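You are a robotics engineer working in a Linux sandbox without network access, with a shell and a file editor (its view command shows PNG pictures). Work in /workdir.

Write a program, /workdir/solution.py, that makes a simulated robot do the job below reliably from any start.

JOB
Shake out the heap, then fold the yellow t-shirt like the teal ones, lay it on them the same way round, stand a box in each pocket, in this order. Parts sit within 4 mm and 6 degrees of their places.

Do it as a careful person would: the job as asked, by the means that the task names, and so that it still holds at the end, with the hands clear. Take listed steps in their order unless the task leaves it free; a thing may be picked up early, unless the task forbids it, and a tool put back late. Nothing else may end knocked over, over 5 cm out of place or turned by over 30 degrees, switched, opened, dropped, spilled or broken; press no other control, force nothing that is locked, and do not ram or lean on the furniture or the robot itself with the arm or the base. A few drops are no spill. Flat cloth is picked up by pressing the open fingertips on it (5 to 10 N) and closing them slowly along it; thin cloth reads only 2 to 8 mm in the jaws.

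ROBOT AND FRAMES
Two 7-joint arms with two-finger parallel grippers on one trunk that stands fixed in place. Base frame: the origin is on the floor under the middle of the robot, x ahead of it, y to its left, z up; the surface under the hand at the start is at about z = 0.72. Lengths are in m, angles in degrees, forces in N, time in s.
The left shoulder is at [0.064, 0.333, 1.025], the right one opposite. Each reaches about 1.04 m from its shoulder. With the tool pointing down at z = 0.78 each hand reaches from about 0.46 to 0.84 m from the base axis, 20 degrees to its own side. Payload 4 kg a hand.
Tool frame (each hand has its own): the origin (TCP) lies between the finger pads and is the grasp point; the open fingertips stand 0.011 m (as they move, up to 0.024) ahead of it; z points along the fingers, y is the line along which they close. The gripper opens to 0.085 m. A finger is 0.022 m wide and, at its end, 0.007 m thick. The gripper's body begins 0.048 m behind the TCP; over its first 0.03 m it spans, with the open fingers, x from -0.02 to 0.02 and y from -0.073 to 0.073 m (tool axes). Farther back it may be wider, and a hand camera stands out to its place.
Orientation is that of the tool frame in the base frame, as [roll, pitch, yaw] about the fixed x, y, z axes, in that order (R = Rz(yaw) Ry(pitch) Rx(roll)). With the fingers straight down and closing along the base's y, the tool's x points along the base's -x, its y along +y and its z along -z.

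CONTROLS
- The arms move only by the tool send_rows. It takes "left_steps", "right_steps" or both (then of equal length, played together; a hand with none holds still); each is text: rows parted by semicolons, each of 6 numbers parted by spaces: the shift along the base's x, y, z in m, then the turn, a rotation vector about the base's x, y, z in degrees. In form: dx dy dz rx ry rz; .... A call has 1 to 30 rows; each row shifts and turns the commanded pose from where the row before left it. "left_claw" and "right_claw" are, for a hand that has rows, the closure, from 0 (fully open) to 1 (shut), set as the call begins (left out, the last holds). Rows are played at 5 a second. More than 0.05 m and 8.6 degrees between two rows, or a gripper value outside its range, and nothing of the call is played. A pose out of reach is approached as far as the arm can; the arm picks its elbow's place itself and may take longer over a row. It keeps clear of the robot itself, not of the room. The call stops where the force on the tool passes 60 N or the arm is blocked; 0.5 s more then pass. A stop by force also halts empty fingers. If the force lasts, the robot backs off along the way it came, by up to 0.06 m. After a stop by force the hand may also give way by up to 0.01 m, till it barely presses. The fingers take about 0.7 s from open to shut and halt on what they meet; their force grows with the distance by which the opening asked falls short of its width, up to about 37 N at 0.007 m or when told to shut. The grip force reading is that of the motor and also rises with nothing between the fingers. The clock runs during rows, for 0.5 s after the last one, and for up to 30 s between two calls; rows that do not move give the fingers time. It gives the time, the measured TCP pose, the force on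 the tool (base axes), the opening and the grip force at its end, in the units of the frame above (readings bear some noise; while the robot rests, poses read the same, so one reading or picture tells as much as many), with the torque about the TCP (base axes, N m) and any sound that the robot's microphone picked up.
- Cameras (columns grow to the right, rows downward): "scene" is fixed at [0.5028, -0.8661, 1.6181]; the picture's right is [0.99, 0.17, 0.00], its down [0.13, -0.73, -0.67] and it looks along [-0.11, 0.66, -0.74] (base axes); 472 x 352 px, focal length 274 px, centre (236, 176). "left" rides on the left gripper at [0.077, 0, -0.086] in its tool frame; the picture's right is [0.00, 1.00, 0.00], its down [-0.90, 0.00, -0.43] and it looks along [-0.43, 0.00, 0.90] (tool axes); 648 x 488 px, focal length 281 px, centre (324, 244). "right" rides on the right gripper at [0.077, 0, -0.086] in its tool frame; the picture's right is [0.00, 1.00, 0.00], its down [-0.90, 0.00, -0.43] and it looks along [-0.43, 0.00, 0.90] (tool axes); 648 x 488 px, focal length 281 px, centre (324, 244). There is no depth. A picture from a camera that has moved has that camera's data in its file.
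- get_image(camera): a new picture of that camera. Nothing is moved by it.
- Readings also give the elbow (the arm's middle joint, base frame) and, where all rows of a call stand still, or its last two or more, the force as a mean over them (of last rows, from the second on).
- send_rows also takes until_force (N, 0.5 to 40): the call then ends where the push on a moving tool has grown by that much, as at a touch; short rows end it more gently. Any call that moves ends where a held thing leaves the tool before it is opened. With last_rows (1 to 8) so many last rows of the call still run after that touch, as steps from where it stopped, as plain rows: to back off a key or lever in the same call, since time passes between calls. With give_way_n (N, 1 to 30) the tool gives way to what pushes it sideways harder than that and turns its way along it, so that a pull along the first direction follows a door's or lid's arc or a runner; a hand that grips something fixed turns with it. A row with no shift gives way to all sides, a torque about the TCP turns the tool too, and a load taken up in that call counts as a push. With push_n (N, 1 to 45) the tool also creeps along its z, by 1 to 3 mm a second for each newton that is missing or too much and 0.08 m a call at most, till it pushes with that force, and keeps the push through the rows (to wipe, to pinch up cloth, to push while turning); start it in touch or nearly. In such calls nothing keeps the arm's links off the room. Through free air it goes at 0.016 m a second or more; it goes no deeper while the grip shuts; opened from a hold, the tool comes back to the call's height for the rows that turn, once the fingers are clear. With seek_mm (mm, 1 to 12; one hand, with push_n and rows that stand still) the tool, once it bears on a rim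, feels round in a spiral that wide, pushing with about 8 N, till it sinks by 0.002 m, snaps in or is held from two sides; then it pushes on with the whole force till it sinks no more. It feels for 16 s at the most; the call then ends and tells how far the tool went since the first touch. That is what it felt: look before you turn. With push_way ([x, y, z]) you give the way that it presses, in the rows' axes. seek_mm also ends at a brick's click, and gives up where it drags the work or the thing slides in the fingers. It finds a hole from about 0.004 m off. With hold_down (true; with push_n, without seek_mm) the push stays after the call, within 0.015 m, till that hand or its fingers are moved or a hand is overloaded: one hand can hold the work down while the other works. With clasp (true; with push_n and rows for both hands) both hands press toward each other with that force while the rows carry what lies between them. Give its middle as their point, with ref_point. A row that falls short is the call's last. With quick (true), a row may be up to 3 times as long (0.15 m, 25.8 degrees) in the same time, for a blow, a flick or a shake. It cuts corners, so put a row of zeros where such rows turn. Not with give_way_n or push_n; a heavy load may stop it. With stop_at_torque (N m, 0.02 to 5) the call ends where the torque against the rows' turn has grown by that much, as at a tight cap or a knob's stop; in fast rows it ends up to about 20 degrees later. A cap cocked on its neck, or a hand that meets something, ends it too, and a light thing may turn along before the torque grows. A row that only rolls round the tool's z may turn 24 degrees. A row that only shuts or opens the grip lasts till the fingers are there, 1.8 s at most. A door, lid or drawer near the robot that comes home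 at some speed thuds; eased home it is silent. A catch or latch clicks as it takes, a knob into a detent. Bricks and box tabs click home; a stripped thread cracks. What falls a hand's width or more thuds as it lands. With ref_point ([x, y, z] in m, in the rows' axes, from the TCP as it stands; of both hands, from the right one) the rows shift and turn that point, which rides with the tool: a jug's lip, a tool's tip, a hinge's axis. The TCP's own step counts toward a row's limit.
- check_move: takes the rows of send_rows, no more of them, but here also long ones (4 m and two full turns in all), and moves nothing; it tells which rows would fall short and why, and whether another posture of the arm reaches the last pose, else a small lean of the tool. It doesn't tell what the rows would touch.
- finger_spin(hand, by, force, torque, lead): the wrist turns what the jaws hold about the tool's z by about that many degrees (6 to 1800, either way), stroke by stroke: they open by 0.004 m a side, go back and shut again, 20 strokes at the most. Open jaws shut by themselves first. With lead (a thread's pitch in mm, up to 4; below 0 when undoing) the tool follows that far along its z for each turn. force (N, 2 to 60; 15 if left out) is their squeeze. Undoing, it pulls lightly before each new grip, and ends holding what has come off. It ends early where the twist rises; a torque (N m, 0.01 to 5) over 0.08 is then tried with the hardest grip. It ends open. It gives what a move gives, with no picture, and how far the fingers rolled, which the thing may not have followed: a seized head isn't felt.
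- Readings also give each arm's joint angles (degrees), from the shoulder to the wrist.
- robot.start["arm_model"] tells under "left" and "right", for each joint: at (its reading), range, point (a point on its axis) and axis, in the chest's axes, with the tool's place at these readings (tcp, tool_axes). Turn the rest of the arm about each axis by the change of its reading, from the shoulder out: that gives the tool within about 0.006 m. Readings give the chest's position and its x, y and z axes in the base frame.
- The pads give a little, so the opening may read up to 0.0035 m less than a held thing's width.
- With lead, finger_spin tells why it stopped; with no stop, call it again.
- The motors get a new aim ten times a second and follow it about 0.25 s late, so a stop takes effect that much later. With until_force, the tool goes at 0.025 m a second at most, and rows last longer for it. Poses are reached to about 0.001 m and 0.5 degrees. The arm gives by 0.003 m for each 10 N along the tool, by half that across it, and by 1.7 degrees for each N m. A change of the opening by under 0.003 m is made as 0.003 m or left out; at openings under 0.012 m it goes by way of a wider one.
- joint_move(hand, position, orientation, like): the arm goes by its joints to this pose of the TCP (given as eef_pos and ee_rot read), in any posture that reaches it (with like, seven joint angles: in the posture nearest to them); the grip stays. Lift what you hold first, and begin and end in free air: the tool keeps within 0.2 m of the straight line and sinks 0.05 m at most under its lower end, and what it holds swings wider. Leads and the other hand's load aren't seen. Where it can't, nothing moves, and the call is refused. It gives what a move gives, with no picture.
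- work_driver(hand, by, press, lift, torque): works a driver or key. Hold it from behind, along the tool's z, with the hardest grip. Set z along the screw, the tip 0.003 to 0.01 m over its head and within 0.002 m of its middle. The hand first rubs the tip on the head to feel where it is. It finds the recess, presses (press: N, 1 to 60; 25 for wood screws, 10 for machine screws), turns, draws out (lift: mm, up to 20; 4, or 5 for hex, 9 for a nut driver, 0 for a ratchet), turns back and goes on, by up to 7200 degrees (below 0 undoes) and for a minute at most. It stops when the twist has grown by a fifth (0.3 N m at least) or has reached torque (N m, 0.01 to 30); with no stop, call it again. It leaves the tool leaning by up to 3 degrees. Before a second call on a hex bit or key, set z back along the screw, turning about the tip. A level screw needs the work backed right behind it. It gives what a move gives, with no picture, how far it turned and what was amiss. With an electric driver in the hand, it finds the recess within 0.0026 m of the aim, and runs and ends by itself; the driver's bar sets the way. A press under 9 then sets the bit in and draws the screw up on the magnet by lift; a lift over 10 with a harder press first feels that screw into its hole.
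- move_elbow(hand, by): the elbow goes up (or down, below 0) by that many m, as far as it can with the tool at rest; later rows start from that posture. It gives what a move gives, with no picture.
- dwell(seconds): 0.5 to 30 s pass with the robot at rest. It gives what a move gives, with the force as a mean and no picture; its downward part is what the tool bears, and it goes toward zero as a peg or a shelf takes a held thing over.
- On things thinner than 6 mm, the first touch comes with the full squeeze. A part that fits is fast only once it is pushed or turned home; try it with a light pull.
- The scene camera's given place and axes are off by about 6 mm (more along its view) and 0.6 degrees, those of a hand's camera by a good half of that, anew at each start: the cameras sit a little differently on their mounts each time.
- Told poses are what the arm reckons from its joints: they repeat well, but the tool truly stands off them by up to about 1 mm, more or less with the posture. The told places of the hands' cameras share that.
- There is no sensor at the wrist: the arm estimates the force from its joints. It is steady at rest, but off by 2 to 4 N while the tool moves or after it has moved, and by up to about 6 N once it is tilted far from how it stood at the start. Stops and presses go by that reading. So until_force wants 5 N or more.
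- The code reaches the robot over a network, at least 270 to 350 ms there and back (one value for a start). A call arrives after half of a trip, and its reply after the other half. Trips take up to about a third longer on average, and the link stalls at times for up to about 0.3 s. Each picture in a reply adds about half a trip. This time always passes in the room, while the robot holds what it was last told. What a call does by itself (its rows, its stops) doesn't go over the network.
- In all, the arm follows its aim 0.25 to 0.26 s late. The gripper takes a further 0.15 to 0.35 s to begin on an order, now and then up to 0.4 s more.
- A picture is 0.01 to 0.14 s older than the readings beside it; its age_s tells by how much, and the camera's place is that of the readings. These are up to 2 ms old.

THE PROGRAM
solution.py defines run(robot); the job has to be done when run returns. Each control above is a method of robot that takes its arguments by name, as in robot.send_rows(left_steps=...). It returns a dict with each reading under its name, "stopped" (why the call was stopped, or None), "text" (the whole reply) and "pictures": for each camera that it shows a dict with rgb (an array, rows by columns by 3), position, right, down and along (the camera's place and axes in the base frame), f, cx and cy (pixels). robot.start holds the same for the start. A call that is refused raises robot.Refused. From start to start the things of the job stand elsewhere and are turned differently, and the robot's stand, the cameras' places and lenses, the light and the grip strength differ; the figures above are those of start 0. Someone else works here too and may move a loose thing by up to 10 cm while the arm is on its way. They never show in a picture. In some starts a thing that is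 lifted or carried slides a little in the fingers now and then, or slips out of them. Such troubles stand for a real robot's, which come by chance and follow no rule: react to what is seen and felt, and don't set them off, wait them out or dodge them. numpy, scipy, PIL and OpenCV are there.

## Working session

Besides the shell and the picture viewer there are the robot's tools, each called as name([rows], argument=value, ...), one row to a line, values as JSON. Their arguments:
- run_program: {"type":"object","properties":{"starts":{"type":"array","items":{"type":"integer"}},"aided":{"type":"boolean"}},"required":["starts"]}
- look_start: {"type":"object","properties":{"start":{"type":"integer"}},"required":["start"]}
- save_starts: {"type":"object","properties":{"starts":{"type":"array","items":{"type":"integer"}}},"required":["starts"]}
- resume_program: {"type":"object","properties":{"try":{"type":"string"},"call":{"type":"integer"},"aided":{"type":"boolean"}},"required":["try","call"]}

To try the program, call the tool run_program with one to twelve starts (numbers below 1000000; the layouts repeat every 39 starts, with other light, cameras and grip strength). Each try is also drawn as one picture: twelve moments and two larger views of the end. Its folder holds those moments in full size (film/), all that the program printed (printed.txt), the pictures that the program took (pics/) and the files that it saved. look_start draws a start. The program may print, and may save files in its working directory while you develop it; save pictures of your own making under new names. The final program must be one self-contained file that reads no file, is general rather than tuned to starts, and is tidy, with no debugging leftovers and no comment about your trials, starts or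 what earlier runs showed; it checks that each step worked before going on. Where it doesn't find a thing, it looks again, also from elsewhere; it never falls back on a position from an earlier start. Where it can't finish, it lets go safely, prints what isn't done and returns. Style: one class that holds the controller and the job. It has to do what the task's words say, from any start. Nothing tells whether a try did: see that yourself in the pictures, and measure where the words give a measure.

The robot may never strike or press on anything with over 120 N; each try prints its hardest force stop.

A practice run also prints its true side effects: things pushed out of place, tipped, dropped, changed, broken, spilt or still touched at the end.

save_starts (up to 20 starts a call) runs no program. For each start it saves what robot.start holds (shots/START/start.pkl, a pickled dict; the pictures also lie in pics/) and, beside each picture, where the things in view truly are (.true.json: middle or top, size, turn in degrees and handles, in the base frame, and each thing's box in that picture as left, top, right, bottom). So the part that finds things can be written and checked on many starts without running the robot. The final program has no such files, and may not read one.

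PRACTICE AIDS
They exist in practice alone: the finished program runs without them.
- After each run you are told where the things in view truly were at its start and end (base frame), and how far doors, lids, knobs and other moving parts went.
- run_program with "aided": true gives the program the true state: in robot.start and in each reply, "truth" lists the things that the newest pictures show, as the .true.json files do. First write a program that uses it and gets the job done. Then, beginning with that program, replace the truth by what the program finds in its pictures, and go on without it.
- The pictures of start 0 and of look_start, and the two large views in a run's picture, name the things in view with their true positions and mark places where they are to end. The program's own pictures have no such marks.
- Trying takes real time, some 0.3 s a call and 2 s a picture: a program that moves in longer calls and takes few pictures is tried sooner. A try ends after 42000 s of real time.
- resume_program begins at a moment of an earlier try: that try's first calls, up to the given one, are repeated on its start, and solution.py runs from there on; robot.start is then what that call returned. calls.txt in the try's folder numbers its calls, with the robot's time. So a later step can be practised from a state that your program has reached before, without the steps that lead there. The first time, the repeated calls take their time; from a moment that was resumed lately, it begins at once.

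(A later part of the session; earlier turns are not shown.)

```bash
cd /workdir/dev; sed -n 1,349p src/d_boxes.py
```

```text
    # ------------------------------------------------------------------ looking at pockets and boxes

    def calibrate(self, hand, block, spread, views):
        """Finds how a camera sits on its hand, from differently turned pictures of the block, whose
        place is known to within spread. Returns the block's place, or None if the pictures do not fit."""
        middle = block[:3] + self.upright(block[3]) @ BLOCK_MIDDLE
        pictures = [self.look(middle, np.array(offset), yaw, hand) for *offset, yaw in views]
        change, share = self.fit_edges(
            pictures, "brightness", lambda c, p: self.rim_edges(self.remounted(p, c[4:]), block + c[:4]),
            np.r_[spread, spread, spread / 5, 200 * spread, MOUNT_SPREAD], (14, 10, 6, 4, 2, 2))
        self.note(f"calib {hand} {(block + change[:4]).round(4)} {change[4:].round(4).tolist()} {share:.2f}")
        if share < 0.6:
            return None
        self.mount[hand] += change[4:]
        return block + change[:4]

    def calibrate_cameras(self):
        """Finds the block of pockets, which lies before the pile, and sets both hand cameras right by it."""
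        near = self.at(self.pile - 0.19 * self.collar, POCKET_RIM)
        for height in (0.32, 0.38, 0.44, 0.35):
            block = self.find_block(self.look(near, height * Z), near, self.azimuth(self.collar) - 90)
            if block is not None:
                block = self.calibrate("right", block, 0.005, RIGHT_VIEWS)
            if block is not None:
                break
        else:
            raise self.Failed("the pockets are not to be seen")
        self.block = self.first_block = block
        self.make_way()
        for _ in range(2):
            if self.calibrate("left", block, 0.0005, LEFT_VIEWS) is not None:
                break
        self.stand({"left": self.parked("left")})

    def see_pockets(self):
        """Checks the block's place. Returns the pictures, and which pockets hold a box as they should."""
        for _ in range(3):
            pictures = [self.look(self.pockets(self.block).mean(0), np.array([0.02, y, 0.27])) for y in (0.07, -0.07)]
            block, share = self.refit_block(pictures, self.block, 0.002, (5, 3, 2))
            self.note(f"pockets {(block - self.block).round(4)} {share:.2f}")
            if share > 0.5:
                self.block, self.collar = block, self.way(block[3] + 90)
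                self.pile = self.at(block[:3] + 0.22 * self.collar, PILE_TOP)
                return pictures, np.array([self.sits(pictures, k) for k in range(len(POCKETS))])
            block = self.find_block(self.look(self.block[:3], 0.4 * Z), self.block, self.block[3])
            if block is not None:
                self.block = self.refit_block(pictures, block, 0.005, (8, 5, 3))[0]
        raise self.Failed("the pockets are not to be seen")

    def seat(self, block, pocket, turn=0):
        """The pose of a box that stands in a pocket."""
        return SimpleNamespace(centre=self.pockets(block)[pocket] + BOX[2] / 2 * Z, axes=self.upright(block[3] + turn),
                               pocket=pocket, turn=turn, cost=3 * pocket)

    def sits(self, pictures, pocket):
        """Whether a box stands upright on the pocket's floor."""
        seat = self.seat(self.block, pocket)
        if not self.orange(pictures, seat.centre + np.outer([0, 0.01, 0.02], Z)).any():
            return False
        box = self.refit_box(pictures, seat, [0.002] * 3 + [0.5] * 3)
        off, turn = self.mismatch(box, seat)
        self.note(f"sits {pocket} [{off * 1e3:.1f}] {turn:.1f} {box.share:.2f}")
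        return box.share > 0.75 and off < 0.007 and turn < 8

    @staticmethod
    def mismatch(box, other):
        """How far the tops of two boxes are apart, and by how much one is turned against the other."""
        apart = box.centre - other.centre + (box.axes - other.axes)[:, 2] * BOX[2] / 2
        return np.linalg.norm(apart), np.degrees(Rotation.from_matrix(other.axes.T @ box.axes).magnitude())

    def ground(self, seated):
        """Points 2 mm apart on the table, the tray, the pile and the boxes that are in their pockets."""
        points = self.pile - [0.35, 0.55, 0] + 0.002 * np.stack([*np.mgrid[:360, :520], np.zeros((360, 520))], -1)
        axes, heights = self.upright(self.block[3]), np.full(points.shape[:2], TABLE)
        things = [(self.at(self.block, 0) + 0.163 * axes[:, 1], (0.25, 0.39), POCKET_RIM), (self.pile, (0.21, 0.25), PILE_TOP + 0.04)]
        things += [(floor, BOX[:2], SEATED_TOP) for floor in self.pockets(self.block)[seated]]
        for middle, size, top in things:
            heights[(abs((points - middle) @ axes[:, :2]) < np.array(size) / 2).all(-1)] = top
        points[..., 2] = heights
        return points

    def loose(self, pictures, ground):
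        """Where on the ground loose boxes are, and a point under each."""
        raised = ndimage.maximum_filter(ground[..., 2] == SEATED_TOP, 11)
        covered = self.orange(pictures, ground + 0.02 * Z) & ~raised
        depth, feet = ndimage.gaussian_filter(0.002 * ndimage.distance_transform_edt(covered), 2), []
        while depth.max() > 0.008:
            feet.append(ground.reshape(-1, 3)[depth.argmax()])
            depth[np.linalg.norm((ground - feet[-1])[..., :2], axis=-1) < 0.036] = 0
        return covered, feet

    def survey_boxes(self, pictures, ground):
        """Looks for loose boxes to the tray's right, and failing that on it and to its left."""
        for y in (-0.24, 0, 0.26, -0.2, -0.3, 0.04):
            more = [self.look(self.at(self.pile + [x, y, 0], TABLE), np.array([0, side, 0.46]))
                    for x, side in ((-0.14, -0.07), (0.06, -0.07), (0.06, 0.1), (-0.14, 0.1))]
            covered, feet = self.loose(pictures + more, ground)
            if feet:
                return covered, sorted(feet, key=lambda foot: (-foot[2], foot[0]))
        raise self.Failed("no box is to be seen for the empty pockets")

    def see_box(self, foot, ground):
        """The box near a point, or None, and the ground that its neighbours cover."""
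        pictures = [self.look(foot + 0.03 * Z, np.array([x, y, 0.24])) for x, y in ((-0.06, 0.08), (0.04, 0.02), (-0.03, -0.09))]
        covered, feet = self.loose(pictures, ground)
        feet = [f for f in feet if np.linalg.norm((f - foot)[:2]) < 0.035]
        return (self.find_box(pictures, feet[0]) if feet else None), covered

    # ------------------------------------------------------------------ handling boxes

    def tool_for(self, box, grasp):
        """The TCP and the tool's axes that go with a box's pose, for a grasp in the box's frame."""
        return box.centre + (box.axes @ grasp.tcp[..., None])[..., 0], box.axes @ grasp.axes

    def grasps(self):
        """All grasps near an end of a box, across its width or its depth, and those across its height."""
        angles = np.array([(yaw, tilt, lean) for yaw in (0, 90, 180, 270)
                           for tilt, lean in [*product([0], range(-174, 181, 6)), (90, 0), (-90, 0)]], float)
        axes = self.frame(angles)
        end = np.where(abs(angles[:, 2:]) > 90, -Z, Z) * (angles[:, 1:2] == 0)
        return SimpleNamespace(tcp=end * (BOX[2] / 2 - 0.017) - 0.012 * axes[..., 2], axes=axes,
                               width=abs(axes[..., 1]) @ BOX, lean=np.degrees(np.arccos(abs(axes[:, 2, 2]))))

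    def hand_points(self, openings):
        """Points on the fingers, the camera and the wrist, in the tool's axes, for each opening."""
        finger = np.array([(x, s * y, z) for x in (-0.011, 0, 0.011) for s in (1, -1)
                           for y, z in ((0.002, 0.02), (0.007, 0.02), (0.008, 0), (0.012, -0.017), (0.026, -0.03))])
        body = [(x, y, -0.048) for x in (-0.02, 0.02) for y in np.linspace(-0.073, 0.073, 7)]
        body += [(0.04 - 0.05 * z) * self.way(a) + z * Z for a in range(0, 360, 45) for z in np.arange(-0.36, -0.07, 0.04)]
        body += [CAMERA + [x, y, z] for x in (-0.02, 0.02) for y in np.linspace(-0.05, 0.05, 5) for z in (-0.02, 0.02)]
        return np.hstack([finger + np.sign(finger * Y) * openings[:, None, None] / 2, np.tile(body, (len(openings), 1, 1))])

    def sagging(self, tcp, axes):
        """Zero unless the tool lies so flat, or points so far outward, that the right elbow is apt to sink."""
        elbow, wrist = self.limbs("right", tcp, axes)
        inward = np.cross(np.cross(Z, wrist), wrist - elbow)
        flexed = (inward * axes[..., 2]).sum(-1) / np.linalg.norm(inward, axis=-1)
        return 100 * (np.maximum(0.12 - flexed, 0) + np.maximum(axes[..., 2, 2] + 0.46, 0))

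    def hindrance(self, box, grasps, play, heights):
        """For each grasp of a box, a cost that is zero where the arm reaches it and the hand, its jaws
        open by that much play, touches nothing."""
        tcp, axes = self.tool_for(box, grasps)
        points = tcp[:, None] + self.hand_points(grasps.width + play) @ axes.transpose(0, 2, 1)
        depth = np.maximum(heights(points) + 0.001 - points[..., 2], 0).max(1)
        aloft = np.c_[tcp[:, :2], np.full(len(tcp), CLEAR_HEIGHT)]
        return 1000 * depth + self.strain("right", tcp, axes) + self.strain("right", aloft, axes) + self.sagging(tcp, axes)

    def resting_places(self, heights):
        """Where a box may stand or lie on clear table, on either side of the tray, to be taken anew."""
        around = np.array([r * self.way(a) for r in (0.02, 0.05, 0.07) for a in range(0, 360, 20)])
        goals = []
        for ys, count, cost in (((-0.33, -0.39), 3, 100), ((0.24,), 2, 130)):
            spots = [self.at(self.pile + [x, y, 0], TABLE) for y in ys for x in np.arange(-0.16, 0.11, 0.05)]
            spots = [spot for spot in spots if heights(spot + around).max() == TABLE]
            for spot in sorted(spots, key=lambda spot: abs(np.linalg.norm((spot - SHOULDER["right"])[:2]) - 0.42))[:count]:
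                goals += [SimpleNamespace(centre=spot + abs(axes[2]) @ BOX / 2 * Z, axes=axes, pocket=None,
                                          cost=cost + 100 * (axes[2, 2] < 0.5))
                          for axes in self.resting(range(0, 360, 30))]
        return goals

    def height_map(self, box, covered, ground):
        """A function that gives the height of whatever lies under some points, this box aside."""
        own = (abs((ground + 0.02 * Z - box.centre) @ box.axes) < BOX / 2 + 0.006).all(-1)
        others = ndimage.binary_opening(covered & ~own, iterations=3)
        tops = ndimage.maximum_filter(ground[..., 2] + 0.072 * others, 3)
        tops[ground[..., 0] > self.pile[0] + CRATE_AHEAD] = CRATE_TOP

        def heights(points):
            cells = np.clip(np.round((points - ground[0, 0])[..., :2] / 0.002).astype(int), 0, np.array(tops.shape) - 1)
            return tops[cells[..., 0], cells[..., 1]]

        return heights

    def plan_box(self, box, heights, seated):
        """The best (cost, grasp, goal) for a box."""
        grasps, options = self.grasps(), []
        taking = (30 * self.hindrance(box, grasps, 0.008, heights) + 0.4 * grasps.lean
                  + self.chance.uniform(0, 2, len(grasps.lean))
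                  + np.minimum(5 * self.hindrance(box, grasps, 0.02, heights), 30))
        goals = [self.seat(self.block, k, turn) for k, floor in enumerate(self.pockets(self.block)) for turn in (0, 180)
                 if not seated[k] and heights(floor) <= POCKET_RIM] + self.resting_places(heights)
        putting = [30 * self.hindrance(goal, grasps, 0.008, heights) for goal in goals]
        for goal, there in zip(goals, putting):
            better = [costs for other, costs in zip(goals, putting) if other.cost < goal.cost - 50]
            costs = taking + there + goal.cost + ((there + np.min(better, axis=0)).min() if better else 0)
            for k in np.argsort(costs)[:3]:
                grasp = SimpleNamespace(tcp=grasps.tcp[k], axes=grasps.axes[k], width=grasps.width[k])
                ends = [self.unwound("right", self.aloft(self.as_pose(*self.tool_for(b, grasp)))) for b in (box, goal)]
                path = np.linspace(*ends, 7)
                cost = (costs[k] + 3 * self.strain("right", path[:, :3], self.frame(path[:, 3:])).max()
                        + 0.04 * sum(abs(end[3] - 180) for end in ends))
                options.append((cost, grasp, goal))
        return min(options, key=lambda option: option[0], default=(np.inf, None, None))

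    @staticmethod
    def aloft(pose):
        return np.r_[pose[:2], CLEAR_HEIGHT, pose[3:]]

    def see_held(self, picture, grasp):
        """Corrects the grasp by how the box shows between the fingers, and returns the box."""
        pose = self.pose("right")
        axes = self.frame(pose[3:]) @ grasp.axes.T
        closing = abs(grasp.axes[:, 1])
        prior = SimpleNamespace(centre=pose[:3] - axes @ grasp.tcp, axes=axes)
        firm = self.refit_box([picture], prior, np.r_[[0.001] * 3, 1 + closing], (12, 6, 4, 3), rows=410)
        slipped = self.refit_box([picture], prior, np.r_[0.005 - 0.004 * closing, 1 + 6 * closing], (36, 18, 8, 4, 3), rows=410)
        box = slipped if slipped.share > firm.share + 0.15 else firm
        self.held(prior, box, grasp)
        if box.share < 0.4:
            raise self.Failed("the box is not held as it should be")
        grasp.tcp, grasp.axes = (pose[:3] - box.centre) @ box.axes, box.axes.T @ self.frame(pose[3:])
        return box

    def feel_down(self, pose, force=7):
        """Goes down to a pose, or till something is touched. Returns by how much it stays above it."""
        for _ in range(2):
            self.move({"right": [pose]}, step=0.005, until_force=force)
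            if self.pose("right")[2] - pose[2] < 0.004 or self.now["right_wrist_force"][2] > force - 3:
                break
        return self.pose("right")[2] - pose[2]

    def take_box(self, box, grasp):
        """Looks at the box once more from just above it, grips it lightly and lifts it."""
        up = box.axes[:, np.argmax(abs(box.axes[2]))]
        back = np.r_[0.05 * up * np.sign(up[2]), 0, 0, 0]
        pose = self.as_pose(*self.tool_for(box, grasp))
        self.stand({"right": self.aloft(np.r_[min(pose[0], self.pile[0] + 0.03), pose[1:]])})
        self.go({"right": [self.aloft(pose + back)]}, step=0.025)
        self.go({"right": [pose + back]}, {"right": grasp.width + 0.016}, step=0.015, rest=1)
        seen = self.refit_box([self.picture("right")], box, [0.002] * 3 + [1] * 3, (14, 8, 4, 3), rows=410)
        self.note(f"hover {((seen.centre - box.centre) * 1e3).round(1)} {seen.share:.2f}")
        if seen.share < 0.45 or np.linalg.norm(seen.centre - box.centre) > 0.007:
            raise self.Failed("the box is no longer where it was")
        pose[:2] += (seen.centre - box.centre)[:2]
        self.go({"right": [pose + back / 1.6]})
        if self.feel_down(pose) > 0.005:
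            raise self.Failed("something is in the fingers' way")
        self.jaws({"right": grasp.width - SQUEEZE})
        self.jaws({"right": grasp.width - SQUEEZE}, rows=2)
        self.gripping = True
        self.go({"right": [pose + back / 2]}, step=0.015, rest=1)
        self.see_held(self.picture("right"), grasp)

    def route(self, goal, grasp, heights):
        """Poses that carry the held box to above its goal: clear of all things but no higher,
        and in a curve away from the table's edge."""
        ends = self.pose("right"), self.raised(self.as_pose(*self.tool_for(goal, grasp)), HOVER)
        poses = np.linspace(*(self.unwound("right", end) for end in ends), 13)
        poses[:, 0] += np.sin(np.linspace(0, np.pi, 13)) * max(self.pile[0] - 0.17 - poses[6, 0], 0)
        box = ((np.mgrid[:3, :3, :3].reshape(3, -1).T - 1) * BOX / 2 - grasp.tcp) @ grasp.axes
        held = np.vstack([box, self.hand_points(np.array([grasp.width]))[0]])
        points = poses[:, None, :3] + held @ self.frame(poses[:, 3:]).transpose(0, 2, 1)
        under = np.max([heights(points + 0.012 * self.way(a)) for a in range(0, 360, 60)], axis=0)
        poses[:, 2] = ndimage.maximum_filter1d(poses[:, 2] + (under + 0.016 - points[..., 2]).max(1), 3)
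        return poses

    def corner_first(self, seat, grasp):
        """Poses that dip one corner of the tilted box into the pocket, slide it into the pocket's corner,
        and there set the box upright. The tray is light, so the corner is chosen to nudge it back, if at all."""
        options = []
        for corner in np.array([(1, 1, 0), (1, -1, 0), (-1, 1, 0), (-1, -1, 0)]):
            nook = seat.centre + seat.axes @ (corner * POCKET / 2) + (POCKET_DEPTH - BOX[2] / 2) * Z
            poses = []
            for inset, height, tilted in ((5, 6, 1), (5, -5, 1), (5, -5.5, 1), (1.4, -6, 1), (1.4, -6, 1),
                                          (0.9, -6, 0.6), (0.5, -6, 0.3), (0.5, -6, 0), (1, -10, 0)):
                axes = seat.axes @ Rotation.from_rotvec(tilted * np.cross(Z, corner) * [11, 8, 0], degrees=True).as_matrix()
                centre = nook + (height * Z - inset * seat.axes @ corner) / 1000 - axes @ ((corner - Z) * BOX / 2)
                poses.append(self.as_pose(*self.tool_for(SimpleNamespace(centre=centre, axes=axes), grasp)))
            strain = self.strain("right", poses[1][:3], self.frame(poses[1][3:]))
            drift = (self.block - self.first_block)[:3] @ seat.axes @ corner
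            options.append((strain + 1000 * drift - 0.5 * corner @ grasp.axes[:, 0], poses))
        return min(options, key=lambda option: option[0])[1]

    def put_box(self, goal, grasp):
        """Lines the held box up with its goal by sight, lowers it, sees that it is there, and lets go."""
        def over(height):
            return self.raised(self.as_pose(*self.tool_for(goal, grasp)), height)

        for _ in range(5):
            aim = over(HOVER)
            self.go({"right": [self.at_least(self.pose("right"), aim[2]), aim]}, step=0.02, rest=1)
            picture = self.picture("right")
            self.see_held(picture, grasp)
            if goal.pocket is None:
                if self.feel_down(over(-0.002)) > 0.009:
                    break
                return self.free_box(grasp)
            block, share = self.refit_block([picture], self.block, 0.001, (8, 4, 3))
            self.note(f"rim {((block - self.block) * 1e3).round(1)} {share:.2f}")
            if share < 0.3:
                raise self.Failed("the pockets are no longer where they were")
            goal = self.seat(block, goal.pocket, goal.turn)
            if self.strain("right", *self.tool_for(goal, grasp)) > 15:
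                raise self.Failed("the box has turned too far in the fingers")
            if np.linalg.norm(self.wrap(over(HOVER) - aim) / [1, 1, 1, 1000, 1000, 1000]) > 0.008:
                continue
            self.go({"right": self.corner_first(goal, grasp)}, step=0.004)
            above = self.feel_down(over(0), force=12)
            box = self.refit_box([self.picture("right")], goal, [0.004] * 3 + [1] * 3, (18, 8, 4, 3), rows=410)
            off, turn = self.mismatch(box, goal)
            self.held(goal, box, grasp)
            self.note(f"above {above:.4f} off {off:.4f} turn {turn:.0f} {box.share:.2f}")
            if above < 0.008 and off < 0.009 and turn < 12 and box.share > 0.3:
                return self.free_box(grasp)
        raise self.Failed("the box would not go down into its place")

    @staticmethod
    def at_least(pose, z):
        return np.r_[pose[:2], max(pose[2], z), pose[3:]]

    def free_box(self, grasp):
        self.jaws({"right": grasp.width + 0.01})
        self.gripping = False
        self.go({"right": [self.aloft(self.pose("right"))]}, step=0.025)

    def move_box(self, grasp, goal, box, heights):
        """Takes a box to its goal. If that fails with the box in hand, sets it down on the table."""
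        try:
            self.take_box(box, grasp)
            self.go({"right": self.route(goal, grasp, heights)}, step=0.035)
            self.put_box(goal, grasp)
        except self.Failed as trouble:
            print(trouble)
            self.move({"right": [self.aloft(self.pose("right"))]}, step=0.025)
            if self.gripping and self.now["right_grip_force"] > 2:
                held = SimpleNamespace(**{name: np.array([value]) for name, value in vars(grasp).items()})
                goal = min(self.resting_places(heights), key=lambda g: g.cost + 30 * self.hindrance(g, held, 0.008, heights)[0])
                self.move({"right": self.route(goal, grasp, heights)}, step=0.025)
                self.feel_down(self.as_pose(*self.tool_for(goal, grasp)))
                self.free_box(grasp)
            self.gripping = False

    def is_seated(self, box):
        return any(off < 0.007 and turn < 8 for off, turn in (self.mismatch(box, self.seat(self.block, k, turn))
                                                               for k in range(len(POCKETS)) for turn in (0, 180)))

    def fill_pockets(self):
        """Stands one box after another in the pockets, looking anew each time."""
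        for _ in range(20):
            pictures, seated = self.see_pockets()
            if seated.all():
                return
            ground = self.ground(seated)
            covered, feet = self.survey_boxes(pictures, ground)
            options = [(np.inf,)]
            for foot in feet:
                box, near = self.see_box(foot, ground)
```

```bash
cd /workdir/dev; ls -la src; wc -l src/a_core.py src/b_cloth.py src/c_see.py src/d_boxes.py src/z_dev.py; cat mk.sh; cat src/x13.py; cat ed.py; ls /workdir/runs | tail -15
```

```text
total 168
drwxr-xr-x  2 agent agent  4096 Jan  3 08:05 .
drwxr-xr-x 18 agent agent  4096 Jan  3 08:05 ..
-rw-r--r--  1 agent agent 28767 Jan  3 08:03 a_core.py
-rw-r--r--  1 agent agent 30845 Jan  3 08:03 b_cloth.py
-rw-r--r--  1 agent agent 10460 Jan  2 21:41 c_see.py
-rw-r--r--  1 agent agent 22792 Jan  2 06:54 d_boxes.py
-rw-r--r--  1 agent agent   843 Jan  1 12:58 x1.py
-rw-r--r--  1 agent agent   224 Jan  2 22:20 x10.py
-rw-r--r--  1 agent agent   395 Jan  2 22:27 x11.py
-rw-r--r--  1 agent agent   443 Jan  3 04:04 x12.py
-rw-r--r--  1 agent agent   145 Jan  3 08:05 x13.py
-rw-r--r--  1 agent agent   229 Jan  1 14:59 x2.py
-rw-r--r--  1 agent agent   138 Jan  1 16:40 x3.py
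-rw-r--r--  1 agent agent   176 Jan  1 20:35 x4.py
-rw-r--r--  1 agent agent   462 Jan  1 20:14 x5.py
-rw-r--r--  1 agent agent  2754 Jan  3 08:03 x6.py
-rw-r--r--  1 agent agent   594 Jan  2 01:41 x7.py
-rw-r--r--  1 agent agent   723 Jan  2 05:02 x8.py
-rw-r--r--  1 agent agent   247 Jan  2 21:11 x9.py
-rw-r--r--  1 agent agent  4265 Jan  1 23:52 z_dev.py
  527 src/a_core.py
  499 src/b_cloth.py
  165 src/c_see.py
  379 src/d_boxes.py
   38 src/z_dev.py
 1608 total
#!/bin/bash
cd /workdir/dev/src; cat "$@" > /workdir/solution.py; python3 -m py_compile /workdir/solution.py
def run(robot):
    j=Dev(Spy(robot)); j.v=dict(turns=6,rounds=0); print('real',time.time()); j.work(); j.note('end'); print('real',time.time())
def sub(p,a,b):
    s=open(p).read(); assert s.count(a)==1,(p,a,s.count(a)); open(p,'w').write(s.replace(a,b))
def between(p,a,b,new):
    s=open(p).read(); i=s.index(a); j=s.index(b,i) if b else len(s); open(p,'w').write(s[:i]+new+s[j:])
A,B,C,D,ZD=('/workdir/dev/src/'+n for n in ('a_core.py','b_cloth.py','c_see.py','d_boxes.py','z_dev.py'))
039_start143
039_start149
039_start158
040_start159
040_start160
040_start161
040_start163
040_start164
040_start166
040_start170
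040_start171
040_start173
040_start176
040_start187
040_start193
```

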